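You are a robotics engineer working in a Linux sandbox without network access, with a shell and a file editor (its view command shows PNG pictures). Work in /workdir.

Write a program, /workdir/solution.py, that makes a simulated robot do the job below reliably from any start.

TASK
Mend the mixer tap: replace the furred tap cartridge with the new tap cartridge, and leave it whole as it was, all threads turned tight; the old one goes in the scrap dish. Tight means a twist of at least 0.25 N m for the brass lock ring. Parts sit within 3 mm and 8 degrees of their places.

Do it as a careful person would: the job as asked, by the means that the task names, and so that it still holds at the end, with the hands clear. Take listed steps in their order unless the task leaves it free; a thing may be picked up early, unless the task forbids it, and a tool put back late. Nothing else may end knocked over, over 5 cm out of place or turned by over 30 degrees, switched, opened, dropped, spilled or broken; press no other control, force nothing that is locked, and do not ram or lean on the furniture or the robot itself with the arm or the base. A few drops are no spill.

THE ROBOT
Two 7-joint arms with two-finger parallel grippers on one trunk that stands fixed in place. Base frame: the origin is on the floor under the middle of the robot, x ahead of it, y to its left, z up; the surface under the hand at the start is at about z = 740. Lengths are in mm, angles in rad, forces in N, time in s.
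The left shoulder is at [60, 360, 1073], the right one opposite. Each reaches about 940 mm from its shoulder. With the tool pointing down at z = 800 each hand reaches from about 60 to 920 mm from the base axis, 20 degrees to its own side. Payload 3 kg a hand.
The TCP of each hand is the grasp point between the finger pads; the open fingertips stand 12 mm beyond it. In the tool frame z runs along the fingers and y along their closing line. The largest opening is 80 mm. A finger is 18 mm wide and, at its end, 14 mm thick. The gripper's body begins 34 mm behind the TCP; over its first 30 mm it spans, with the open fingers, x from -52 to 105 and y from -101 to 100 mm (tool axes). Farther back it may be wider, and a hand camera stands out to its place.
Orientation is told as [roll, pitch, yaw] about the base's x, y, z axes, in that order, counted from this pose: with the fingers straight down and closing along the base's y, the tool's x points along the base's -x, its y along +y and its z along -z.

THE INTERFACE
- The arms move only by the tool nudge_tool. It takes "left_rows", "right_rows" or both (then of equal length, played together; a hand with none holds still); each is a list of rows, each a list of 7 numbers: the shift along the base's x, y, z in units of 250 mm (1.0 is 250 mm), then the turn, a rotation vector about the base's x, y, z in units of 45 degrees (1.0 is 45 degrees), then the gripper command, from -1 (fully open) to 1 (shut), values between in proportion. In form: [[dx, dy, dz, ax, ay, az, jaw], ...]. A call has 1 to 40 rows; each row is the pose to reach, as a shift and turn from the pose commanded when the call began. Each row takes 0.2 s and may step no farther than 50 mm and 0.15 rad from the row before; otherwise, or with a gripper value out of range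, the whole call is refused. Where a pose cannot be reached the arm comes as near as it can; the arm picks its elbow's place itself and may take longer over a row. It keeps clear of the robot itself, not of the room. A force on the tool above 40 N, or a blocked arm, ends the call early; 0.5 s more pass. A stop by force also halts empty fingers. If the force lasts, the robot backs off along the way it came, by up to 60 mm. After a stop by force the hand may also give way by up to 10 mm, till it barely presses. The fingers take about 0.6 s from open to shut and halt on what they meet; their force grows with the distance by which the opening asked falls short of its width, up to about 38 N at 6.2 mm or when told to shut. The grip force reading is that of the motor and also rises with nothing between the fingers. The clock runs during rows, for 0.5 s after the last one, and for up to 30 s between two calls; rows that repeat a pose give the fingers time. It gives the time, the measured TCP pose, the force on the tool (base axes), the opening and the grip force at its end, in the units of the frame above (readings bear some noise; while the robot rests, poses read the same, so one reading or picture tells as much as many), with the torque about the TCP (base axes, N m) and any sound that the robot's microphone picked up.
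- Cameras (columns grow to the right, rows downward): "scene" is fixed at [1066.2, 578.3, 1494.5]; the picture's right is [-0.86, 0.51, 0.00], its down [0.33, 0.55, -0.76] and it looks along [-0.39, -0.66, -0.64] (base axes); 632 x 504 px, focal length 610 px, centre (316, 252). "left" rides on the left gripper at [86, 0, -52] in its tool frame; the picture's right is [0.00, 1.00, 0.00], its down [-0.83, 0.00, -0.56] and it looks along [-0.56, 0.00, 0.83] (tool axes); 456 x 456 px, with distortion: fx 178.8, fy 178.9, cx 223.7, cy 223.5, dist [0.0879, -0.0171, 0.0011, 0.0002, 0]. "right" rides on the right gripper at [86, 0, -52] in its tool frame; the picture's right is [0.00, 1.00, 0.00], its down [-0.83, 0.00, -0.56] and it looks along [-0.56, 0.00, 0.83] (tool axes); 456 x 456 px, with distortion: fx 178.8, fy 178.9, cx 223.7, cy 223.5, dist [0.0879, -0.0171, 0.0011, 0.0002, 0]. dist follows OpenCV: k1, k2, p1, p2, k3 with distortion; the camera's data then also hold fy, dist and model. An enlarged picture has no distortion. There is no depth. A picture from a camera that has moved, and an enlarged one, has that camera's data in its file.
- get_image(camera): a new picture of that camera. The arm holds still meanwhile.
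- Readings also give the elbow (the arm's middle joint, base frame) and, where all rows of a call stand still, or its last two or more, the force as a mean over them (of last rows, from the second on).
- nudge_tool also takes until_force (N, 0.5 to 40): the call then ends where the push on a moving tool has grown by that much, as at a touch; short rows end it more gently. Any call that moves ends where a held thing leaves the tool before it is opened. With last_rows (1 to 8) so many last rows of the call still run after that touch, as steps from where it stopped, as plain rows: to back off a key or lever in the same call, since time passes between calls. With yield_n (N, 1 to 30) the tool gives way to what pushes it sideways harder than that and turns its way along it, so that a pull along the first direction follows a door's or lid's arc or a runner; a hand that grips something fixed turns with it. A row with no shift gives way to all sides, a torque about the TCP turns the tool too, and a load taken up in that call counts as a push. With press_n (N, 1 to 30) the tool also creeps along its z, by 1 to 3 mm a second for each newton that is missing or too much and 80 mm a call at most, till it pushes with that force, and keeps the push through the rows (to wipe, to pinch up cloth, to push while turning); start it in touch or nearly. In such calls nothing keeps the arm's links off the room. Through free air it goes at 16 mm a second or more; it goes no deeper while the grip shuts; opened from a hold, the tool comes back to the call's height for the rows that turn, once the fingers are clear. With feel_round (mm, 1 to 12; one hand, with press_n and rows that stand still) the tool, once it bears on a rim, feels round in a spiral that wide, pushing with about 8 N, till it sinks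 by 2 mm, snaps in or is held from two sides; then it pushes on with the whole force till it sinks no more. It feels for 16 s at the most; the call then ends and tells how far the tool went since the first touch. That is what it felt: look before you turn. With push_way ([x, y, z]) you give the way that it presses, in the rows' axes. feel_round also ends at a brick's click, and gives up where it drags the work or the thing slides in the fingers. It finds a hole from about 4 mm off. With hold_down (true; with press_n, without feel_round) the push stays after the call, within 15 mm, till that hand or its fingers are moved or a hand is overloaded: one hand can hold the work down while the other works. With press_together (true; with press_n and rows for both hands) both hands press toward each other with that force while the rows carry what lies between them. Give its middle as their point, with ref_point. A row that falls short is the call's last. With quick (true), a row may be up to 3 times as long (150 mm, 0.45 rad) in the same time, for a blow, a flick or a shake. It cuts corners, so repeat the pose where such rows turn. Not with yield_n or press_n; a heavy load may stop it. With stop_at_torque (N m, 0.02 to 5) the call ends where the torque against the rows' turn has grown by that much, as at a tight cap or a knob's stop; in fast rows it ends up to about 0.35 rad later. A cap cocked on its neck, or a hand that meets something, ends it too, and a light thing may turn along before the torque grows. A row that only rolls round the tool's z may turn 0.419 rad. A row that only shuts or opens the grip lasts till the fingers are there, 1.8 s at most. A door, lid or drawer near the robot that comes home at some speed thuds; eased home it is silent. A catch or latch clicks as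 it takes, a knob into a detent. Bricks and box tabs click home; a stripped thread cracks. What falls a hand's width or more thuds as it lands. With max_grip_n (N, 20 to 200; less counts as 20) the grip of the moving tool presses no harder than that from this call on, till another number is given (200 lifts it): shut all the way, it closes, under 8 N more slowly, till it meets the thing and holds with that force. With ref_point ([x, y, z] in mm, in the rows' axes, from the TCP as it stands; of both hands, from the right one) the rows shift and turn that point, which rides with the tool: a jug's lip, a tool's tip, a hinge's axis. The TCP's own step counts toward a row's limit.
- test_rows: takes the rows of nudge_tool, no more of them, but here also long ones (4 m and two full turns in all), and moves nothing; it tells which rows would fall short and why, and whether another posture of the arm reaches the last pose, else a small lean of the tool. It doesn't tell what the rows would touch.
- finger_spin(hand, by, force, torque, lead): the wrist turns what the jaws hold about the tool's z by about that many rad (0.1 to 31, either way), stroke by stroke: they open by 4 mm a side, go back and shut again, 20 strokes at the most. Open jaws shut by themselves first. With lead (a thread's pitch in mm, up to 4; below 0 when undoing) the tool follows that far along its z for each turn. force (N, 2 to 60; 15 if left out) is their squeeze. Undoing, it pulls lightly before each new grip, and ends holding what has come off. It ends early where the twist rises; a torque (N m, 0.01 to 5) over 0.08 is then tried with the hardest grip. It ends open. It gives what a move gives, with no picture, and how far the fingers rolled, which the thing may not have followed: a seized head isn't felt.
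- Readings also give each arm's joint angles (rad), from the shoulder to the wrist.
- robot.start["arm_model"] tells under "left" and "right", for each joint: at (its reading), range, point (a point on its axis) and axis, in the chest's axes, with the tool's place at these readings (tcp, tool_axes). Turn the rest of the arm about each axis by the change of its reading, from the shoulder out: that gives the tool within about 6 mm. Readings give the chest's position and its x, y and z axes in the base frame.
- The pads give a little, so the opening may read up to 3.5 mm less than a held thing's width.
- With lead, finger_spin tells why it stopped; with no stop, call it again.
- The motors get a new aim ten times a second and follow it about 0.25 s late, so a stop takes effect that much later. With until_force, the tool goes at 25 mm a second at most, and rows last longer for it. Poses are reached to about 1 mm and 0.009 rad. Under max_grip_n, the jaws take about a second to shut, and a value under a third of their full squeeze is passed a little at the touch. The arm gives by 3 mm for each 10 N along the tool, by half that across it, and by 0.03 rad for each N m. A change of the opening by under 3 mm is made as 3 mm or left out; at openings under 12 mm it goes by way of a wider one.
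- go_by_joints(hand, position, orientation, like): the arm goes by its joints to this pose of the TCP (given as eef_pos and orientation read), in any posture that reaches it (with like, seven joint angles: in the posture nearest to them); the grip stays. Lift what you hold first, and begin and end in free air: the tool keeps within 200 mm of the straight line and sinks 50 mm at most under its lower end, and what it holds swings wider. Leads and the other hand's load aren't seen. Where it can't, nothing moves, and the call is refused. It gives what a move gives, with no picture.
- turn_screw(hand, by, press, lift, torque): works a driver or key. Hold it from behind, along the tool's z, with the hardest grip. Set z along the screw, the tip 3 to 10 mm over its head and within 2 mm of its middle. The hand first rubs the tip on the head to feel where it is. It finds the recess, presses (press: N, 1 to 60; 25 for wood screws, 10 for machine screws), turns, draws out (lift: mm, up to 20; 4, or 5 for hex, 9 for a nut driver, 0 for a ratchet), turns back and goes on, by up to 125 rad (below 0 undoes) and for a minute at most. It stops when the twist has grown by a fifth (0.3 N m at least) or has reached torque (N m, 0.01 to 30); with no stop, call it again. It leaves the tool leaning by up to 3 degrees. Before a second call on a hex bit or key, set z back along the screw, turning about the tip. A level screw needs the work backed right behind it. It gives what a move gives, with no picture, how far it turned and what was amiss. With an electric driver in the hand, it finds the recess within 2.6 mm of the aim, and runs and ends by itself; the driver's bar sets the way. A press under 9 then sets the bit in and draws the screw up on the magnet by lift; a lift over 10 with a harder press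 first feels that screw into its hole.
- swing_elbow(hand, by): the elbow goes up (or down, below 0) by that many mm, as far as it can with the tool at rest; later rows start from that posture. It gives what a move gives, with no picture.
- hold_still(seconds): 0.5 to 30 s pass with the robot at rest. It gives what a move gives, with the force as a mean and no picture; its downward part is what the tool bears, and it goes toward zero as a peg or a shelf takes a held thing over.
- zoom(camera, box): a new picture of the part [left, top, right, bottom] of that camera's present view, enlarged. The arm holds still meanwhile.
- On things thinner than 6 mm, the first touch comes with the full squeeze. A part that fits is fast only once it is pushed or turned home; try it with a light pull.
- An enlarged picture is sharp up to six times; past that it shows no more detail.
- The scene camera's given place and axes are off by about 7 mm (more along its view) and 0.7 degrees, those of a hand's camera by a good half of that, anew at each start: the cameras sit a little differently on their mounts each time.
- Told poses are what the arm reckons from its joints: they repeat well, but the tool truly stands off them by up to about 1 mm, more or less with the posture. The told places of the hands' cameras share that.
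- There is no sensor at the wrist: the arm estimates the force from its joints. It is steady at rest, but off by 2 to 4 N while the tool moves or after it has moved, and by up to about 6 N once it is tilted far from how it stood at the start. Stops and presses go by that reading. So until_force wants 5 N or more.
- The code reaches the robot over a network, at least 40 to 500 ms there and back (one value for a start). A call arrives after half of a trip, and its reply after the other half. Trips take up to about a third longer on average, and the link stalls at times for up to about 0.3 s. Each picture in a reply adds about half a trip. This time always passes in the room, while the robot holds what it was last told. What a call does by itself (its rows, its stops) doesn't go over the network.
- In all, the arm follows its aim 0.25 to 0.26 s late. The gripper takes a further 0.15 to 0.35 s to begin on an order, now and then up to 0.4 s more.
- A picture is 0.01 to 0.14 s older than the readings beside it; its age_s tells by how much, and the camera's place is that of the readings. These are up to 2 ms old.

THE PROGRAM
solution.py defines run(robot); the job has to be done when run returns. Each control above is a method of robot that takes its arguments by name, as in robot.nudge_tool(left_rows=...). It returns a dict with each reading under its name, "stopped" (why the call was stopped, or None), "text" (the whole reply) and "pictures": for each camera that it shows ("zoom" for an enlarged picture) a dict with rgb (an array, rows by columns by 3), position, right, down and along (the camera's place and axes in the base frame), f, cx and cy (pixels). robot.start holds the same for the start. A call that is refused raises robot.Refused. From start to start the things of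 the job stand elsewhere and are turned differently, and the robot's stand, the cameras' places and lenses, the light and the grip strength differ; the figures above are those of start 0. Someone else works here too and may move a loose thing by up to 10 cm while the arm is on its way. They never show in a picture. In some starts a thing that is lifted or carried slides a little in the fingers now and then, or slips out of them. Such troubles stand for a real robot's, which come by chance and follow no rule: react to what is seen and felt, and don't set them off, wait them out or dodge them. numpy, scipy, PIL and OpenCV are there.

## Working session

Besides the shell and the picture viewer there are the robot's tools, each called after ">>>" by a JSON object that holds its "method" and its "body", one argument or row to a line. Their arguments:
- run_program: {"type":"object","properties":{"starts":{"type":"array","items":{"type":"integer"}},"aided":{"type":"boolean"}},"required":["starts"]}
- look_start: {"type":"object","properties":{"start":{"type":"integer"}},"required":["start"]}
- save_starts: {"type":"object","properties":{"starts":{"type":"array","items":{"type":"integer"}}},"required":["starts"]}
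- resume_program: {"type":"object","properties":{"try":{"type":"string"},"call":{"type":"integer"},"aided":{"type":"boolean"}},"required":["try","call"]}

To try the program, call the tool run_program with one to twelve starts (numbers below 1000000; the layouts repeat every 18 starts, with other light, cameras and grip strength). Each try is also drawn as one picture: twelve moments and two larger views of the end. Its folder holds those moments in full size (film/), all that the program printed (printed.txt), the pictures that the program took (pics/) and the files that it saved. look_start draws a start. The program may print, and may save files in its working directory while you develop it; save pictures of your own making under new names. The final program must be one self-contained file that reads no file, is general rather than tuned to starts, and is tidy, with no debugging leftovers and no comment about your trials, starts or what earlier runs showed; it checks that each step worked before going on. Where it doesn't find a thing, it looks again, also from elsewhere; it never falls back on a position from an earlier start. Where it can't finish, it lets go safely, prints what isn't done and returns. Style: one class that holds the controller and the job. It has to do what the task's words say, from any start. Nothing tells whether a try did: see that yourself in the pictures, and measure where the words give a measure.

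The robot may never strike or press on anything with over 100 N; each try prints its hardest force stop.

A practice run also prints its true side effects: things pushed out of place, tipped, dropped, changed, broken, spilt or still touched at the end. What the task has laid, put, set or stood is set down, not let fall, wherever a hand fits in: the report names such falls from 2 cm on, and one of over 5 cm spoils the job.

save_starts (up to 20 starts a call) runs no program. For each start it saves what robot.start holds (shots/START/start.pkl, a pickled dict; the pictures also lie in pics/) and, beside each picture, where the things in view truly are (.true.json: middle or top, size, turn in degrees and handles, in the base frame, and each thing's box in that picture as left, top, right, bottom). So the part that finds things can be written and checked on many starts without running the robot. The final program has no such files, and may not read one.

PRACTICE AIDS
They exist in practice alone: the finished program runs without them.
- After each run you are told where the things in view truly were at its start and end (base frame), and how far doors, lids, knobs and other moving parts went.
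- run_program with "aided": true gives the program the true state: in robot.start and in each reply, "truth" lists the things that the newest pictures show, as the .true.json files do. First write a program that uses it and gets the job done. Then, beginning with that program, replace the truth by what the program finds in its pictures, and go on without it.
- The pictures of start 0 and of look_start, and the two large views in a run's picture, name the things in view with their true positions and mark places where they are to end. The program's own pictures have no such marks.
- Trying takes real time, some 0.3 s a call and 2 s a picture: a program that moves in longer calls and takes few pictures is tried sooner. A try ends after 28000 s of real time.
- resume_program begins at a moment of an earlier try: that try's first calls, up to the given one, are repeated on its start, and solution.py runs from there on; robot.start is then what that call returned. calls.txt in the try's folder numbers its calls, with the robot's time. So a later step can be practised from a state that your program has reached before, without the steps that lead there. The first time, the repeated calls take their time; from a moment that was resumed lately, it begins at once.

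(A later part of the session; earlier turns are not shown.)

```bash
cd /workdir && sed -n 1,420p p2.py
```

```text
class TapMender:
    """The controller of both arms and the job that it does."""

    def __init__(self, robot):
        self.robot = robot
        self.now = robot.start
        self.opening = {hand: 80.0 for hand in HANDS}
        self.aim = {hand: (self.tcp(hand), self.turn(hand)) for hand in HANDS}
        self.places = {}
        self.fitted = ["old cartridge", "ring", "dome", "lever"]
        self.held = {hand: None for hand in HANDS}
        self.main = None
        self.surveys = {hand: [] for hand in HANDS}
        self.lens = {hand: robot.start["pictures"][hand] for hand in HANDS}
        self.mount = {hand: self.mount_of(hand) for hand in HANDS}
        self.mount_error = {hand: np.zeros(6) for hand in HANDS}
        model = robot.start["arm_model"]
        chest = np.array(robot.start["chest position"])
        self.shoulder = {hand: chest + model[hand]["point"][0] for hand in HANDS}
        self.roll_sign = {hand: -np.sign(np.dot(model[hand]["axis"][6], model[hand]["tool_axes"][2]))
                          for hand in HANDS}
        self.roll_range = {hand: np.sort(self.roll_sign[hand] * np.array(model[hand]["range"][6]))
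                           for hand in HANDS}
        joints = np.array(model["left"]["point"])
        self.upper_arm = np.linalg.norm(joints[3] - joints[0])
        self.forearm = np.linalg.norm(joints[4] - joints[3])
        to_tcp = np.array(model["left"]["tcp"]) - joints[4]
        self.wrist_length = np.dot(to_tcp, model["left"]["tool_axes"][2])
        self.wrist_offset = np.sqrt(to_tcp @ to_tcp - self.wrist_length ** 2)

    # ------------------------------------------------------------------ readings

    def tcp(self, hand):
        return np.array(self.now[hand + "_eef_pos"], float)

    def turn(self, hand):
        return Rotation.from_euler("xyz", self.now[hand + "_orientation"])

    def width(self, hand):
        return self.now[hand + "_gripper_width"]

    def bearing(self, hand, point):
        """The direction in which the arm has to stretch toward a point."""
        return heading(point - self.shoulder[hand])

    def yaw(self, hand):
        """The hand's turn about the vertical, counted on through whole turns by the last joint."""
        rough = self.bearing(hand, self.tcp(hand)) + self.roll_sign[hand] * self.now[hand + "_joint angles"][6]
        return rough + wrap(yaw_of(self.turn(hand)) - rough)

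    def mount_of(self, hand):
        """The place and the axes of a hand's camera in the frame of that hand."""
        view = view_of(self.lens[hand])
        back = self.turn(hand).inv().as_matrix()
        return back @ (view.eye - self.tcp(hand)), back @ view.axes

    # ------------------------------------------------------------------ reach and clearance

    def wrist(self, hand, point, lean=0.0):
        """Where the wrist is with the TCP at a point and the fingers leaning outward."""
        angle = self.bearing(hand, point)
        out = np.array([np.cos(angle), np.sin(angle), 0.0])
        along = out * np.sin(lean) - UP * np.cos(lean)
        return point - self.wrist_length * along - self.wrist_offset * (out * np.cos(lean) + UP * np.sin(lean))

    def slack(self, hand, point, lean=0.0):
        """How much farther the arm could comfortably stretch."""
        stretch = np.linalg.norm(self.wrist(hand, point, lean) - self.shoulder[hand])
        return self.upper_arm + self.forearm - 10.0 - stretch

    def lean(self, hand, point):
        """The least outward lean of the fingers with which the hand reaches a point."""
        for lean in np.arange(0.0, 0.6, 0.01):
            if self.slack(hand, point, lean) >= 0:
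                angle = self.bearing(hand, point)
                return Rotation.from_rotvec(lean * np.array([np.sin(angle), -np.cos(angle), 0.0]))
        raise RuntimeError(f"the {hand} hand cannot reach {np.round(point)}")

    def yaw_range(self, hand, point, margin=0.35):
        return self.bearing(hand, point) + self.roll_range[hand] + [margin, -margin]

    def usable_yaw(self, hand, point, yaw, period=2 * np.pi):
        """The yaw nearest to straight ahead that equals the given one and that the wrist allows, or None."""
        low, high = self.yaw_range(hand, point, 0.2)
        options = [option for option in wrap(yaw, period) + period * np.arange(-2, 3) if low <= option <= high]
        return min(options, key=abs) if options else None

    def forearm_clearance(self, hand, point):
        """Distance from the forearm, which bulges toward the robot's middle, to the leaflet's top edge."""
        if "leaflet" not in self.places:
            return np.inf
        shoulder, wrist = self.shoulder[hand], self.wrist(hand, point)
        span = min(np.linalg.norm(wrist - shoulder), self.upper_arm + self.forearm - 1.0)
        along = unit(wrist - shoulder)
        ahead = (span ** 2 + self.upper_arm ** 2 - self.forearm ** 2) / (2 * span)
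        elbow = shoulder + along * ahead + unit(UP - along * along[2]) * np.sqrt(self.upper_arm ** 2 - ahead ** 2)
        inward = unit(np.cross(along, UP)) * np.sign(shoulder[1])
        forearm = np.concatenate([np.linspace(elbow, wrist, 20) + inward * bulge for bulge in (0, 45, 90)])
        points = local(forearm, self.places["leaflet"]) - on_leaflet(0, LEAFLET_LENGTH)
        points[:, 1] = np.maximum(np.abs(points[:, 1]) - LEAFLET_HALF, 0)
        return np.linalg.norm(points, axis=1).min()

    def skyline(self, ignore, margin):
        return height_map({name: place for name, place in self.places.items() if name != ignore}, margin)

    def ground(self, point):
        """The height of the surface on which something would rest at a point."""
        for name, (half_x, half_y, height) in (("dish", (47, 47, 4)), ("tap", (60, 70, 30)), ("mat", (140, 230, 12))):
            if name in self.places and np.all(np.abs(local(point, self.places[name])[:2]) < (half_x, half_y)):
                return self.places[name].foot[2] + height
        return TABLE_Z

    def level_spots(self, hand):
        """The level spots that a hand reaches upright, those near the tap and clear of the leaflet first."""
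        spots = []
        for offset in product(range(-90, 181, 12), range(-480, 481, 12), [0]):
            foot = self.places["tap"].foot + offset
            foot[2] = self.ground(foot)
            point = foot + UP * 13.5
            if foot[2] <= MAT_Z and self.slack(hand, point) > 5 and self.forearm_clearance(hand, point) > 55:
                if all(self.ground(foot + corner) == foot[2] for corner in product((-27, 27), (-27, 27), [0])):
                    spots.append((np.linalg.norm(offset) + 12 * max(90 - self.forearm_clearance(hand, point), 0), foot))
        return [foot for _, foot in sorted(spots, key=lambda spot: spot[0])]

    def free_places(self, hand, name, spots, things):
        """Yields the places among these spots and things where a hand can set a part down and fetch it again."""
        part = PARTS[name]
        near, wide = height_map(things, 8.0), height_map(things, 14.0)
        sole = np.array([point for x0, x1, y0, y1, _, _ in BULK[name]
                         for point in product(np.linspace(x0, x1, 5), (y0, 0, y1), [0])])
        for foot, yaw in product(spots, (0, np.pi / 2, -np.pi / 2)):
            if (np.all(heights_at(wide, foot + spin(yaw).apply(sole)) <= foot[2] + 1)
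                    and self.usable_yaw(hand, foot, yaw) is not None
                    and hand_fits(near, foot + UP * part.hold, spin(yaw), part.opening)):
                yield Place(foot, spin(yaw))

    def free_place(self, hand, name):
        """The best free place for a part that leaves room for those that still have to come off the tap."""
        spots = self.level_spots(hand)
        others = {other: place for other, place in self.places.items() if other != name}
        others.setdefault("old cartridge", Place(others["dish"].foot + UP * 4, spin(0.0)))
        for place in self.free_places(hand, name, spots, others):
            things = {**others, name: place}
            for other in self.fitted[:0:-1] if "old cartridge" in self.fitted else []:
                things[other] = next(self.free_places(hand, other, spots, things), None)
                if things[other] is None:
                    break
            else:
                return place
        raise RuntimeError(f"there is no free place for the {name}")

    # ------------------------------------------------------------------ moving

    def nudge(self, hand, shift=(0, 0, 0), turn=(0, 0, 0), pace=40.0, swing=0.14, rest=0, **options):
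        """Shifts and turns the hand from its commanded pose; returns whether something stopped it."""
        shift, turn = np.asarray(shift, float), np.asarray(turn, float)
        count = int(np.clip(np.ceil(max(np.linalg.norm(shift) / pace, np.linalg.norm(turn) / swing)), 1, 40 - rest))
        step = np.r_[shift / 250.0, turn / (np.pi / 4)] / count
        jaw = 1.0 - self.opening[hand] / 40.0
        rows = [(step * min(row, count)).tolist() + [jaw] for row in range(1, count + rest + 1)]
        self.now = self.robot.nudge_tool(**{hand + "_rows": rows}, **options)
        stopped = self.now["stopped"] is not None
        point, attitude = self.aim[hand]
        if not stopped:
            self.aim[hand] = (point + shift, Rotation.from_rotvec(turn) * attitude)
        elif "on the row's line" in self.now["text"] and shift.any() and not turn.any():
            self.aim[hand] = (point + unit(shift) * np.dot(self.tcp(hand) - point, unit(shift)), attitude)
        else:
            self.aim[hand] = (self.tcp(hand), self.turn(hand))
        name = self.held[hand]
        if name and ("left the tool" in self.now["text"] or self.width(hand) < 3.0):
            self.held[hand] = None
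            raise RuntimeError(f"the {name} slipped out of the fingers")
        return stopped

    def jaws(self, hand, opening):
        self.opening[hand] = opening
        self.nudge(hand)

    def is_at_aim(self, hand):
        """Whether the unloaded hand stands where it was sent; if not, its aim is reckoned anew from the readings."""
        point, attitude = self.aim[hand]
        if np.abs(point - self.tcp(hand)).max() < 1.6 and (attitude * self.turn(hand).inv()).magnitude() < 0.025:
            return True
        self.aim[hand] = (self.tcp(hand), self.turn(hand))
        return False

    def move(self, hand, point, turn):
        """Goes straight through free air to a pose."""
        for _ in range(3):
            start, attitude = self.aim[hand]
            if self.nudge(hand, point - start, (turn * attitude.inv()).as_rotvec()):
                raise RuntimeError(f"the {hand} hand was stopped: {self.now['stopped']}")
            if self.is_at_aim(hand):
                return
        if np.linalg.norm(point - self.tcp(hand)) > 4.0:
            raise RuntimeError(f"the {hand} hand did not get to {np.round(point)}")

    def rise(self, hand, by, pace=25.0):
        """Goes straight up out of a contact into free air."""
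        self.nudge(hand, UP * by, pace=pace)
        self.is_at_aim(hand)

    def go(self, hand, point, yaw):
        """As move, with the fingers as nearly straight down as the reach allows."""
        here, now = self.tcp(hand), self.yaw(hand)
        if abs(yaw - now) > 2.8:
            self.go(hand, (here + point) / 2, (now + yaw) / 2)
        self.move(hand, point, self.lean(hand, point) * spin(yaw))

    def gateway(self, hand, point):
        """The point higher than the leaflet, as near above the given one as an upright hand reaches."""
        gate = np.r_[point[:2], HIGH_Z]
        angle = self.bearing(hand, point)
        return gate + min(self.slack(hand, gate), 0.0) * np.array([np.cos(angle), np.sin(angle), 0.0])

    def travel(self, hand, point, yaw):
        """Goes up, across over everything on the table, and down to a pose."""
        here = self.tcp(hand)
        if np.linalg.norm(point[:2] - here[:2]) > 25.0 or abs(yaw - self.yaw(hand)) > 0.3:
            was_high, ends_high = here[2] > HIGH_Z - 10, point[2] > HIGH_Z - 10
            if here[2] < CARRY_Z - 15:
                self.go(hand, np.r_[here[:2], CARRY_Z], self.yaw(hand))
            if was_high != ends_high:
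                self.go(hand, self.gateway(hand, point if was_high else here), yaw if was_high else self.yaw(hand))
            if point[2] < CARRY_Z - 15:
                self.go(hand, np.r_[point[:2], CARRY_Z], yaw)
        self.go(hand, point, yaw)

    def berth(self, hand):
        """The point, up and back on its own side, where a hand is out of the other's way."""
        return self.shoulder[hand] * [1, 1.3, 0] + [400.0, 0.0, HIGH_Z + 30.0]

    def is_withdrawn(self, hand):
        return np.linalg.norm(self.tcp(hand) - self.berth(hand)) < 20

    def withdraw(self, hand):
        if not self.is_withdrawn(hand):
            self.travel(hand, self.berth(hand), 0.0)

    def take_turn(self, hand):
        """Clears the table for one hand."""
        self.withdraw(HANDS[hand == "left"])
        return hand

    def lower(self, hand, height, expected=None):
        """Lowers the hand to a height or to a touch; an early touch is tried again. Returns whether it touched."""
        expected = height if expected is None else expected
        for attempt in range(4):
            before = self.tcp(hand)[2]
            if not self.nudge(hand, UP * (height - self.aim[hand][0][2]), pace=3.0, until_force=6.0):
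                return False
            if self.tcp(hand)[2] < expected + 1.5 or (attempt and before - self.tcp(hand)[2] < 1.5):
                break
        return True

    def roll(self, hand, angle, lead=0.0, swing=0.4, **options):
        """Turns the hand about its own axis, following a thread of the given pitch."""
        axis = self.aim[hand][1].apply(UP)
        return self.nudge(hand, axis * lead * angle / (2 * np.pi), axis * angle, swing=swing, **options)

    # ------------------------------------------------------------------ looking

    def sight(self, hand, point):
        """The pixel at which a hand's camera shows a point, and the pixels per mm there."""
        lens, (eye, axes) = self.lens[hand], self.mount[hand]
        seen = (local(point, Place(self.tcp(hand), self.turn(hand))) - eye) @ axes - self.mount_error[hand][:3]
        depth = max(seen[2], 1.0)
        squared = min(seen[:2] @ seen[:2] / depth ** 2, 3.0)
        scale = lens["f"] * (1 + lens["dist"][0] * squared + lens["dist"][1] * squared ** 2) / depth
        return [lens["cx"], lens["cy"]] + scale * seen[:2], scale

    def is_in_sight(self, hand, point, radius):
        pixel, scale = self.sight(hand, point)
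        half = len(self.lens[hand]["rgb"]) / 2
        return np.abs(pixel - half).max() + 1.5 * radius * scale < half

    def picture(self, hand, point=None, radius=0.0):
        """A picture from a hand's camera, enlarged to a radius round a point if one is given."""
        size = len(self.lens[hand]["rgb"])
        middle, half = np.array([size, size]) // 2, size // 2
        if point is not None:
            pixel, scale = self.sight(hand, point)
            half = int(np.clip(radius * scale, size / 12, half))
            middle = np.clip(pixel, half, size - half).astype(int)
        return self.robot.zoom(camera=hand, box=np.r_[middle - half, middle + half].tolist())["pictures"]["zoom"]

    def look(self, hand, point=None, radius=0.0):
        return view_of(self.picture(hand, point, radius), self.mount_error[hand])

    def rests(self, name, middle):
        """The places that a thing may have if it rests with its middle over a point."""
        looks = LOOKS[name]
        ground = {"mat": TABLE_Z, "tray": TABLE_Z, "tap": MAT_Z}.get(name) or self.ground(middle)
        ground = min(ground, MAT_Z) if name == "dish" else ground
        outline = np.concatenate(edge_runs(SHAPES[name], np.array([500.0, 0.0, 0.0])))
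        places = []
        for tumble in [(0, 0, 0), *looks.tumbles]:
            tilt = Rotation.from_euler("zxy", tumble)
            period = 2 * np.pi if tumble[2] else looks.period
            height = ground - tilt.apply(outline)[:, 2].min() * any(tumble)
            for yaw in np.arange(-period / 2, period / 2 + 1e-6, 10.0 / looks.radius):
                turn = spin(yaw) * tilt
                places.append(Place(np.r_[(middle - turn.apply(looks.middle))[:2], height], turn))
        return places

    def recognise(self, hand, name, middle, reach):
        """Looks closely for a thing within a reach of a point; returns its place or None."""
        looks, model = LOOKS[name], [(SHAPES[name], 0)]
        view = self.look(hand, middle, 1.2 * looks.radius + reach)
        score, place = match(view, model, self.rests(name, middle), reach, name in PARTS or looks.period > 0)
        if name in PARTS and looks.period:
            turned = [Place(place.foot, spin(yaw) * place.turn) for yaw in np.arange(-0.24, 0.25, 0.04)]
            score, place = max((score, place), match(view, model, turned, 1.5), key=lambda fit: fit[0])
        self.note('recognise', hand, name, score, place, view)
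        return place if score > looks.score else None

    def spot(self, hand, name, view, found):
        """Looks for a thing at the largest of the patches found in a view; returns its place or None."""
        looks, middles = LOOKS[name], []
        for pixel, _ in found:
            middle = on_level(view, pixel, MAT_Z + looks.middle[2])
            if name in PARTS:
                middle = on_level(view, pixel, self.ground(middle) + 14.0)
            if self.may_lie_at(name, middle):
                middles.append(middle)
        places = (self.recognise(hand, name, middle, 15.0 + 0.3 * looks.radius) for middle in middles[:4])
        return next(filter(None, places), None)

    def may_lie_at(self, name, point):
        """Whether a point is on the part of the table where a thing is worth looking for."""
        if name in ("mat", "tray"):
            return np.all(np.abs(point[:2] - [700, 0]) < [350, 750])
        x, y, _ = local(point, self.places["mat"])
        return -190 < x < 300 and abs(y) < 600

    def lookouts(self, hand):
        """Points from which the hand's camera oversees the table."""
        side = np.sign(self.shoulder[hand][1])
        return [np.array([x, side * y, HIGH_Z + 20])
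                for x, y in ((560, 0), (560, 220), (690, 130), (520, -170), (690, 330))]

    def part_boxes(self):
        """The corners of the boxes taken up by the parts whose places are known, and by the top of the tap."""
        boxes = [corners(box, place) for name, place in self.places.items() if name in PARTS for box in BULK[name]]
        return boxes + [corners(box, self.places["tap"]) for box in TAP_TOP]

    def survey(self, hand):
        """Keeps pictures of the table, against which a part will show if it gets lost."""
        self.surveys[hand] = []
        for y in (30.0, 240.0):
            point = self.on_axis(HIGH_Z) + [-60.0, y * np.sign(self.shoulder[hand][1]), 0.0]
            self.travel(hand, point, 0.0)
            self.surveys[hand].append((point, self.look(hand), self.part_boxes()))

    def sightings(self, hand, name):
        """Yields views from one lookout after another, each with the patches in it that may be the thing."""
        colour = LOOKS[name].colour
        for lookout in [None] + self.lookouts(hand) if colour else []:
            if lookout is not None:
                self.travel(hand, lookout, 0.0)
            view = self.look(hand)
            yield view, patches(view, colour)
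        for point, before, boxes in self.surveys[hand] if name in PARTS else []:
            self.travel(hand, point, 0.0)
            view = self.look(hand)
            yield view, changes(before, view, boxes + self.part_boxes())

    def find(self, hand, name):
        """Looks for a thing all over the table; notes and returns its place, or None."""
        self.places.pop(name, None)
        for view, found in self.sightings(hand, name):
            place = self.spot(hand, name, view, found)
            if place is not None:
                self.places[name] = place
                return place
        return None

    def search(self, hand, name):
        """As find, for a thing that has to be there."""
        place = self.find(hand, name)
        if place is None:
            raise RuntimeError(f"the {name} is nowhere to be seen")
        return place

    def confirm(self, hand, name, reach=12.0):
        """Looks whether a thing is still in its place, and searches for it if not; returns where it is."""
        before = self.places[name]
        middle = before.foot + before.turn.apply(LOOKS[name].middle)
        place = self.recognise(hand, name, middle, reach) or self.search(hand, name)
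        if not LOOKS[name].period and is_upright(before) and is_upright(place):
            place = Place(place.foot, before.turn)
        self.places[name] = place
        return place

    def find_leaflet(self, hand):
        """Fits the leaflet, which stands behind the mat, by its printed frames."""
        mat = self.places["mat"].foot
        guesses = [Place(mat + [-165, y, 0], spin(yaw))
                   for y, yaw in product(range(-150, 151, 30), np.arange(-0.15, 0.16, 0.05))]
        for x in (-160, -110, -60):
            self.travel(hand, mat * [1, 1, 0] + [x, 0, HIGH_Z + 20], 0.0)
            view = self.look(hand)
            score, place = match(view, [(SHAPES["leaflet"], 0)], guesses, 20.0)
            self.note('leaflet', hand, 'leaflet', score, place, view)
            if score > 0.11:
                self.places["leaflet"] = place
                return
        raise RuntimeError("the leaflet cannot be made out")

    def on_axis(self, height):
        return np.r_[self.places["tap"].foot[:2], height]

    def calibrate(self, hand):
        """Works out how a hand's camera truly sits, from views of the lever's dots from two sides and two heights."""
        about = -2.6 * np.sign(self.shoulder[hand][1])
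        for _ in range(3):
            self.over_block(hand, DOT_Z + 130, 0.0)
```

```bash
cd /workdir && sed -n 420,914p p2.py
```

```text
            self.over_block(hand, DOT_Z + 130, 0.0)
            top = self.on_axis(DOT_Z)
            lean = self.lean(hand, top + UP * 130)
            pictures = []
            for distance, yaw in ((130, 0.0), (130, about), (42, about), (42, 0.0)):
                if abs(yaw - self.yaw(hand)) > 1:
                    self.roll(hand, yaw - self.yaw(hand))
                else:
                    self.move(hand, top + lean.apply(UP) * distance, lean * spin(yaw))
                pictures.append(self.picture(hand, top, 36.0))
            dots = [lever_dots(view_of(picture), DOT_Z) for picture in pictures]
            if all(pair is not None for pair in dots):
                misfit, error, place = fit_mount(pictures, dots, top)
                self.note('calibrate', hand, 'tap', misfit, place, error)
                if misfit < 3.0:
                    self.mount_error[hand], self.places["tap"] = error, place
                    return
        raise RuntimeError(f"the {hand} camera could not be set by the lever's dots")

    def over_block(self, hand, height, yaw):
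        """Goes over the tap, wherever it stands by now, and fixes its place by the block."""
        for _ in range(4):
            before = self.places["tap"]
            self.travel(hand, self.on_axis(height), yaw)
            view = self.look(hand, before.foot + UP * 30, 120.0)
            score, place = match(view, [(SHAPES["tap"], 0)], [before], 25.0)
            self.note('block', hand, 'tap', score, place, view)
            if score < LOOKS["tap"].score:
                place = self.find(hand, "tap") or before
            turned = wrap(yaw_of(place.turn * before.turn.inv()), np.pi)
            self.places["tap"] = Place(place.foot, spin(turned) * before.turn)
            if np.linalg.norm(self.tcp(hand) - self.on_axis(height)) < 15.0:
                return
        raise RuntimeError("the tap cannot be made out")

    def tap_yaw(self, hand):
        """The yaw with which the hand lines up with the tap, as far as the wrist allows."""
        return np.clip(wrap(yaw_of(self.places["tap"].turn)), *self.yaw_range(hand, self.on_axis(0)))

    def stack(self, names):
        """The model of the tap's top with these parts on it."""
        return [(SHAPES["seat"], 0.0)] + [(SHAPES[name], PARTS[name].seat - MAT_Z) for name in names]

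    def over_tap(self, hand, yaw):
        """Goes over the tap and fixes its axis by the rims at its top."""
        self.over_block(hand, CARRY_Z, yaw)
        top = max([875.0] + [PARTS[name].seat + min(PARTS[name].height, 35) for name in self.fitted])
        view = self.look(hand, self.on_axis(top - 5), 40.0)
        score, place = match(view, self.stack(self.fitted), [self.places["tap"]], 4.0, free_yaw=False)
        self.note('top', hand, 'tap', score, place, view)
        if score > 0.08:
            self.places["tap"] = place

    def topmost(self, hand):
        """How the topmost part is seen from over the tap: how far above its seat, and how far turned."""
        name, tap = self.fitted[-1], self.places["tap"]
        part = PARTS[name]
        view = self.look(hand, self.on_axis(part.seat + min(part.height, 35)), 45.0)
        maps, fits = edge_maps(view, 1.5), []
        for lift in np.arange(-1.5, 22, 1.5):
            model = self.stack(self.fitted[:-1]) + [(SHAPES[name], part.seat - MAT_Z + lift)]
            fits.append((settle(view, maps, model, tap, 1.0, False)[0], lift))
        lift = max(fits)[1]
        turned = 0.0
        if name == "lever":
            foot = self.on_axis(part.seat + lift)
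            guesses = [Place(foot, spin(yaw) * tap.turn) for yaw in np.arange(-0.4, 0.41, 0.04)]
            turned = yaw_of(match(view, [(SHAPES[name], 0)], guesses, 1.5)[1].turn * tap.turn.inv())
        self.note('height', hand, name, max(fits)[0], (fits, turned), view)
        return lift, turned

    def slide_in_hand(self, hand, name, yaw):
        """How far a part, gripped upright with a yaw, has since slid out of the fingers and tilted between them."""
        tcp, turn, hold = self.tcp(hand), self.turn(hand), PARTS[name].hold
        view = self.look(hand, tcp - UP * (15 if "cartridge" in name else 3), 40.0)
        maps, fits = edge_maps(view, 2.0), []
        across = np.arange(-1.5, 1.6, 0.5)
        shifts = np.array(list(product(across, across, np.arange(-14, 4, 0.5))))
        for tilt in np.arange(-0.6, 0.61, 0.05):
            attitude = turn * Rotation.from_euler("y", tilt) * spin(yaw)
            place = Place(tcp - attitude.apply(UP * hold), attitude)
            edges = visible_edges([(SHAPES[name], 0)], view.eye, place, 1.5)
            scores = edge_score(view, maps, place.foot + turn.apply(shifts), *edges) * (1 - 0.4 * abs(tilt))
            fits.append((scores.max(), -shifts[scores.argmax()][2], tilt))
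        self.note('hand', hand, name, max(fits)[0], max(fits)[1:], view)
        return max(fits)[1:]

    # ------------------------------------------------------------------ handling

    def has_width(self, hand, widths):
        return min(abs(self.width(hand) - width) for width in widths) < 2.5

    def grip(self, hand, name, widths=None):
        """Shuts the fingers and checks by their opening that they have the part."""
        self.jaws(hand, 0.0)
        if not self.has_width(hand, widths or [PARTS[name].width]):
            raise RuntimeError(f"the fingers missed the {name}")

    def let_go(self, hand):
        self.held[hand] = None
        self.jaws(hand, min(max(self.width(hand) + 16.0, 40.0), 80.0))

    def close_in(self, hand, name, point, turn, widths=None):
        """Brings the open fingers down round a part and grips it."""
        self.move(hand, point + UP * 22, turn)
        if self.lower(hand, point[2]) and self.tcp(hand)[2] > point[2] + 3:
            raise RuntimeError(f"the fingers met something at the {name}")
        self.grip(hand, name, widths)
        self.held[hand] = name

    def set_down(self, hand, name, place, yaw):
        point = place.foot + UP * PARTS[name].hold
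        self.travel(hand, point + UP * 35, yaw)
        if not self.lower(hand, point[2] - 6, point[2]):
            self.lower(hand, place.foot[2] + 10.0)
        self.places[name] = Place(np.r_[self.tcp(hand)[:2], place.foot[2]], place.turn)
        self.let_go(hand)
        self.rise(hand, 60)

    def park(self, hand):
        """Stands the held part on a free place, after a look at the things that might be in the way."""
        name = self.held[hand]
        self.travel(hand, self.on_axis(CARRY_Z), 0.0)
        for other in ("dish", "new cartridge"):
            if other in self.places and self.is_in_sight(hand, self.places[other].foot, LOOKS[other].radius):
                self.confirm(hand, other)
        place = self.free_place(hand, name)
        self.set_down(hand, name, place, self.usable_yaw(hand, place.foot, yaw_of(place.turn)))

    def grips(self, hand, name, place):
        """Where to grip a part that rests at a place, with which yaws (the best first), and its widths there."""
        part, axis = PARTS[name], place.turn.apply(UP)
        own = heading(place.turn.apply([1, 0, 0]))
        spread = [0.0, 0.25, -0.25, 0.5, -0.5] + ([] if name == "lever" else [0.8, -0.8, 1.2, -1.2, np.pi / 2])
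        if self.is_on_edge(name):
            return place.foot + axis * part.height / 2 + UP * 22, [heading(axis), heading(-axis)], []
        if "cartridge" in name and axis[2] < 0.7:
            yaws = [heading(way) + offset for offset in spread[:3] for way in (axis, -axis)]
            return place.foot + axis * 17 + UP * 1.5, yaws, [24.0, 28.0]
        own += np.pi / 2 * (name == "lever" and axis[2] < 0)
        own = self.yaw(hand) + wrap(own - self.yaw(hand), LOOKS[name].period or 2 * np.pi)
        yaws = [own + offset + half for offset in spread for half in (0, np.pi)]
        return place.foot + axis * (part.hold if axis[2] > 0 else -1.0), yaws, [part.width]

    def is_on_edge(self, name):
        """Whether one of the flat parts stands like a wheel."""
        return "cartridge" not in name and abs(self.places[name].turn.apply(UP)[2]) < 0.6

    def best_grip(self, hand, name):
        """The point and the yaw at which the hand fits round a part on the table, and the part's widths, or None."""
        point, yaws, widths = self.grips(hand, name, self.places[name])
        yaws = [yaw for yaw in (self.usable_yaw(hand, point, yaw) for yaw in yaws) if yaw is not None]
        for margin in (8.0, 4.0, 0.0, -6.0):
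            skyline = self.skyline(name, margin)
            for yaw in yaws:
                if hand_fits(skyline, point, spin(yaw), PARTS[name].opening):
                    return point, yaw, widths
        return None

    def hand_for(self, name):
        """The hand that best reaches both a part on the table and the tap."""
        point = self.places[name].foot + UP * PARTS[name].hold

        def ease(hand):
            short = 3 * min(self.slack(hand, point), 0) + min(self.slack(hand, self.on_axis(932.0)), 0)
            crowded = 10 * min(self.forearm_clearance(hand, point) - 55, 0)
            return short + crowded - 500 * (self.best_grip(hand, name) is None), self.slack(hand, point)

        return max(HANDS, key=ease)

    def topple(self, hand, name, point, yaw):
        """Pushes over a part that stands on its edge under a point, onto its foot if there is room for that."""
        axis = unit(self.places[name].turn.apply(UP) * [1, 1, 0])
        skyline, back = self.skyline(name, 2.0), PARTS[name].height / 2 + 17
        way = next((way for way in (-axis, axis) if hand_fits(skyline, point - way * back, spin(yaw), 0.0)), -axis)
        self.opening[hand] = 0.0
        self.go(hand, point - way * back + UP * 25, yaw)
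        self.lower(hand, point[2])
        self.nudge(hand, way * 42, pace=3.0, until_force=10.0)
        self.opening[hand] = PARTS[name].opening
        self.rise(hand, 70)
        self.places[name] = self.places[name]._replace(foot=self.places[name].foot + way * 25)

    def pick_up(self, hand, name):
        """Lifts a part off the table, however it rests; returns its place in the frame of the hand."""
        self.opening[hand] = PARTS[name].opening
        for looks in range(7):
            grip = self.best_grip(hand, name)
            if grip is None:
                del self.places[name]
                raise RuntimeError(f"there is no room for the hand at the {name}")
            point, yaw, widths = grip
            is_close = looks > 0 and np.linalg.norm(point + UP * 58 - self.tcp(hand)) < 8.0
            self.travel(hand, point + UP * 58, yaw)
            if is_close and self.is_on_edge(name):
                self.topple(hand, name, point, yaw)
            elif is_close:
                place = self.places.pop(name)
                self.close_in(hand, name, point, self.lean(hand, point + UP * 22) * spin(yaw), widths)
                frame = Place(self.tcp(hand), self.turn(hand))
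                self.rise(hand, 40, pace=15.0)
                return Place(local(place.foot, frame), frame.turn.inv() * place.turn)
            self.confirm(hand, name)
        raise RuntimeError(f"the {name} does not stay in its place")

    def hand_over(self, giver, name, grip):
        """Shows the top of a part that was not upright to the other hand, which takes it upright; returns that hand."""
        part, taker = PARTS[name], HANDS[giver == "left"]
        side, axis = np.sign(self.shoulder[taker][1]), grip.turn.apply(UP)
        way = np.array([0.0, side, 0.0])
        shown = Rotation.from_rotvec(unit(np.cross(axis, way) + UP * 1e-6) * np.arccos(np.clip(axis @ way, -1, 1)))
        upright = spin(-side * np.pi / 2)
        level = Rotation.from_euler("x", -side * np.pi / 2) * upright
        self.travel(giver, MEETING_POINT - way * 100, yaw_of(shown))
        self.move(giver, MEETING_POINT, shown)
        point = self.tcp(giver) + self.turn(giver).apply(grip.foot + axis * part.hold)
        self.opening[taker] = part.opening
        self.travel(taker, point + way * 250, yaw_of(upright))
        self.move(taker, point + way * 70, level)
        self.nudge(taker, way * -70, pace=5.0)
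        self.grip(taker, name)
        self.held[taker] = name
        self.let_go(giver)
        self.move(taker, point + way * 100, level)
        self.move(taker, point + way * 250, upright)
        self.move(giver, MEETING_POINT - way * 200, spin(yaw_of(shown)))
        return self.take_turn(taker)

    def fetch(self, name):
        """Takes a part from the table, upright; returns the hand and the part's yaw in it."""
        for _ in range(4):
            hand = self.take_turn(self.hand_for(name))
            grip = self.pick_up(hand, name)
            tilt = np.arccos(np.clip(grip.turn.apply(UP)[2], -1, 1))
            if tilt < 0.1:
                return hand, yaw_of(grip.turn)
            self.park(hand if tilt < 1.0 else self.hand_over(hand, name, grip))
        raise RuntimeError(f"the {name} does not stay upright")

    # ------------------------------------------------------------------ taking the tap apart

    def reach_for(self, hand, yaw):
        """Grips the topmost part on the tap; returns how far above its seat that was."""
        name = self.fitted[-1]
        part = PARTS[name]
        self.opening[hand] = part.opening
        self.over_tap(hand, yaw)
        lift = self.topmost(hand)[0]
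        lift *= lift > 3.5
        point = self.on_axis(part.seat + part.hold + lift)
        try:
            self.close_in(hand, name, point, self.lean(hand, point + UP * 45) * spin(yaw))
        except RuntimeError:
            self.fitted.remove(name)
            raise
        return lift

    def lift_off(self, hand):
        """Pulls the gripped part up and off the tap."""
        name = self.fitted[-1]
        way, clear = (30.0, 885.0) if "cartridge" in name else (12.0, 917.0)
        self.nudge(hand, UP * way, pace=way / 9, rest=2)
        if self.now[hand + "_ft_force"][2] < -12:
            self.nudge(hand, UP * -way, pace=1.5, until_force=20.0)
            raise RuntimeError(f"the tap rises with the {name}")
        self.fitted.remove(name)
        self.nudge(hand, UP * max(clear + PARTS[name].hold - self.aim[hand][0][2], 0.0), pace=5.0)

    def regrip_ring(self, hand, yaw, turns_left):
        """Turns the open fingers back to a yaw and grips the ring again, so many turns from being home."""
        part = PARTS["ring"]
        self.roll(hand, yaw - self.yaw(hand))
        self.move(hand, self.on_axis(part.seat + part.hold + THREAD_PITCH * np.clip(turns_left, 0, 3)), spin(yaw))
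        self.grip(hand, "ring")
        self.held[hand] = "ring"

    def unscrew_ring(self, hand):
        """Turns the ring, stroke by stroke, till a light pull lifts it."""
        low, high = self.yaw_range(hand, self.on_axis(0))
        stroke, turned = min(high - low, 4.8), 0.0
        self.reach_for(hand, low)
        while turned < 40.0:
            self.roll(hand, 0.6, THREAD_PITCH, swing=0.1)
            self.roll(hand, stroke - 0.6, THREAD_PITCH, swing=0.3)
            turned += stroke
            if turned > 15.0:
                before = self.tcp(hand)[2]
                if not self.nudge(hand, UP * 5, pace=1.0, until_force=6.0):
                    return
                self.nudge(hand, UP * (before - self.tcp(hand)[2]))
            self.let_go(hand)
            self.regrip_ring(hand, low, turned / (2 * np.pi))
        raise RuntimeError("the lock ring does not come off")

    def locate(self, name):
        """Notes where a part has got to that has slipped away: on the table, or else back on the tap."""
        if name not in self.fitted and name not in self.places:
            if not any(self.find(self.take_turn(hand), name) for hand in sorted(HANDS, key=self.is_withdrawn)):
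                self.fitted.append(name)

    def take_off(self, name):
        """Sees to it that a part is off the tap and on the table."""
        self.locate(name)
        if name in self.fitted:
            hand = self.take_turn(self.main)
            if name == "ring":
                self.unscrew_ring(hand)
            else:
                self.reach_for(hand, self.tap_yaw(hand))
            self.lift_off(hand)
            self.park(hand)
        elif self.in_dish(name):
            self.park(self.fetch(name)[0])

    def in_dish(self, name):
        return name in self.places and np.abs(local(self.places[name].foot, self.places["dish"])[:2]).max() < 45

    def scrap(self, name):
        """Stands the old cartridge in the dish."""
        part = PARTS[name]
        self.locate(name)
        if name in self.fitted:
            hand = self.take_turn(max(HANDS, key=lambda hand: self.slack(hand, self.places["dish"].foot)))
            self.reach_for(hand, self.tap_yaw(hand))
            self.lift_off(hand)
        elif self.in_dish(name):
            return
        else:
            hand, _ = self.fetch(name)
        for _ in range(3):
            self.travel(hand, np.r_[self.places["dish"].foot[:2], CARRY_Z], 0.0)
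            if np.linalg.norm(self.confirm(hand, "dish", 20.0).foot[:2] - self.tcp(hand)[:2]) < 25.0:
                break
        foot, skyline = self.places["dish"].foot + UP * 4, self.skyline("dish", 10.0)
        yaws = [yaw for yaw in (0.0, 0.8, -0.8, np.pi / 2, -np.pi / 2)
                if hand_fits(skyline, foot + UP * part.hold, spin(yaw), part.opening)]
        if not yaws:
            raise RuntimeError("there is no room for the hand at the dish")
        self.set_down(hand, name, Place(foot, spin(yaws[0])), yaws[0])
        self.confirm(hand, name, 20.0)
        if not self.in_dish(name):
            raise RuntimeError(f"the {name} is not in the dish")

    # ------------------------------------------------------------------ building it up

    def seat(self, hand, height):
        """Lowers a held part to its rest; where it bears on a rim, feels for the way in."""
        self.lower(hand, height - 4, height)
        if self.tcp(hand)[2] > height + 4.0:
            self.nudge(hand, rest=2, press_n=10.0, feel_round=3.0)

    def put_on(self, name):
        """Fetches a part and sets it on the tap, the right way round; returns the hand that did so."""
        part, period = PARTS[name], LOOKS[name].period
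        hand, own = self.fetch(name)
        yaw = self.usable_yaw(hand, self.on_axis(0), yaw_of(self.places["tap"].turn) - own, period or 2 * np.pi)
        if yaw is None and period:
            raise RuntimeError(f"the wrist cannot turn the {name} the right way round")
        yaw = yaw or 0.0
        self.over_tap(hand, yaw)
        slide, tilt = self.slide_in_hand(hand, name, own)
        if slide > 6.0 or abs(tilt) > 0.11 or not self.has_width(hand, [part.width]):
            raise RuntimeError(f"the {name} has slid in the fingers")
        hold = part.hold + slide * (slide > 2.0)
        above = 887.0 if "cartridge" in name else 917.0
        lean = self.lean(hand, self.on_axis(above + hold))
        self.move(hand, self.on_axis(above) + lean.apply(UP) * hold, lean * spin(yaw))
        rest = part.seat + hold + (3 * THREAD_PITCH if name == "ring" else 0.0)
        if "cartridge" in name:
            self.seat(hand, rest + 17)
            if self.tcp(hand)[2] > rest + 11:
                self.nudge(hand, self.on_axis(rest + 11) - self.aim[hand][0], pace=2.0, until_force=12.0)
        self.seat(hand, rest)
        for angle in (0.12, -0.24, 0.12):
            if self.tcp(hand)[2] > rest + (3.0 if "cartridge" in name else 8.0):
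                self.roll(hand, angle, swing=0.02, press_n=18.0)
        if self.tcp(hand)[2] > rest + 8.0:
            raise RuntimeError(f"the {name} does not go on")
        self.let_go(hand)
        self.fitted.append(name)
        self.rise(hand, 45)
        return hand

    def press_home(self, hand, name):
        """Presses on a part's top with the fingertips, and feels whether it then stands at its proper height."""
        part = PARTS[name]
        top = part.seat + part.height + 12.0
        self.opening[hand] = 23.0 if name == "dome" else 0.0
        for _ in range(2):
            self.go(hand, self.on_axis(top + 14), self.yaw(hand))
            self.nudge(hand, UP * -45, pace=4.0, until_force=32.0)
            height = self.tcp(hand)[2] - top
            print(name, "pressed", round(height, 1), "snap" in self.now["text"], end=" | ")
            self.rise(hand, 45)
            if abs(height) < 2.2:
                return
        raise RuntimeError(f"the {name} stands {height:.1f} mm off its seat")

    def withstands(self, hand, twist):
        """Turns the gripped ring on with the hardest grip, and lets go; returns whether it bore a twist in N m."""
        self.held[hand] = None
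        self.now = self.robot.finger_spin(hand=hand, by=1.0, force=60.0, torque=twist, lead=THREAD_PITCH)
        self.opening[hand], self.aim[hand] = self.width(hand), (self.tcp(hand), self.turn(hand))
        return "rose to the torque" in self.now["text"]

    def screw_tight(self, hand):
        """Turns the ring down, stroke by stroke, till it withstands well over the twist that counts as tight."""
        low, high = self.yaw_range(hand, self.on_axis(0))
        stroke, turned = min(high - low, 4.8), 0.0
        self.opening[hand] = PARTS["ring"].opening
        self.travel(hand, self.on_axis(925.0), high)
        while turned < 40.0:
            self.regrip_ring(hand, high, 3.0 - turned / (2 * np.pi))
            start = self.yaw(hand)
            stopped = self.roll(hand, -stroke, THREAD_PITCH, swing=0.25 if turned < 12 else 0.12, stop_at_torque=0.35)
            turned += max(start - self.yaw(hand), 1.0)
            if stopped: print("turned", round(turned, 2), end=" | ")
            if not stopped and turned < 24.0:
                self.let_go(hand)
            elif self.withstands(hand, 0.38 if turned < 24.0 else 0.3):
                self.rise(hand, 60)
                return
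        raise RuntimeError("the lock ring does not get tight")

    def fit(self, name):
        """Puts a part on the tap, makes it fast and looks whether it sits right."""
        if name not in self.places:
            self.take_off(name)
        hand = self.put_on(name)
        if name == "ring":
            hand = self.take_turn(self.main)
            self.screw_tight(hand)
        elif name in ("dome", "lever"):
            self.press_home(hand, name)
        self.over_tap(hand, self.tap_yaw(hand))
        lift, turned = self.topmost(hand)
        if lift > 2.0 or abs(turned) > 0.09:
            raise RuntimeError(f"the {name} does not sit right")

    # ------------------------------------------------------------------ the job

    def get_bearings(self):
        """Finds the things on the table and sets both hands' cameras."""
        hand = self.take_turn("right")
        self.travel(hand, self.lookouts(hand)[0], 0.0)
        for name in ("mat", "tap"):
            self.search(hand, name)
        self.calibrate(hand)
        self.find_leaflet(hand)
        for name in ("mat", "dish", "new cartridge"):
            self.search(hand, name)
        self.survey(hand)
        self.withdraw(hand)
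        self.find(hand, "tray")
        self.calibrate(self.take_turn("left"))
        self.survey("left")
        self.main = max(HANDS, key=lambda hand: min(self.slack(hand, self.on_axis(932.0)), 0.0))

    def regroup(self):
        """Frees both hands after a mishap: a loose part is set down, anything else let go."""
        for hand in sorted(HANDS, key=lambda hand: self.held[hand] is not None):
            self.is_at_aim(hand)
            loose = self.held[hand] not in self.fitted + [None]
            if not loose and self.opening[hand] == 0:
                self.let_go(hand)
            self.rise(hand, max(CARRY_Z - self.tcp(hand)[2], 0.0))
            if loose:
                self.park(self.take_turn(hand))

    def persist(self, step, *names):
        """Does a step, starting it afresh after each mishap; returns whether it got done."""
        for attempt in range(ATTEMPTS):
            try:
                if attempt:
                    self.regroup()
                step(*names)
                return True
            except (RuntimeError, self.robot.Refused) as mishap:
                print("Mishap:", mishap, self.robot.n, end=" | ")
        return False

    def finish(self):
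        self.regroup()
        for hand in sorted(HANDS, key=lambda hand: self.tcp(hand)[2]):
            self.withdraw(hand)

    def mend(self):
        steps = [("finding the things", self.get_bearings)]
        steps += [(f"taking the {name} off", self.take_off, name) for name in ("lever", "dome", "ring")]
        steps += [("scrapping the old cartridge", self.scrap, "old cartridge")]
        steps += [(f"fitting the {name}", self.fit, name) for name in ("new cartridge", "ring", "dome", "lever")]
        while steps and self.persist(*steps[0][1:]):
            del steps[0]
        self.persist(self.finish)
        print("Not done: " + ", ".join(step[0] for step in steps) if steps else "The tap is mended.")
```

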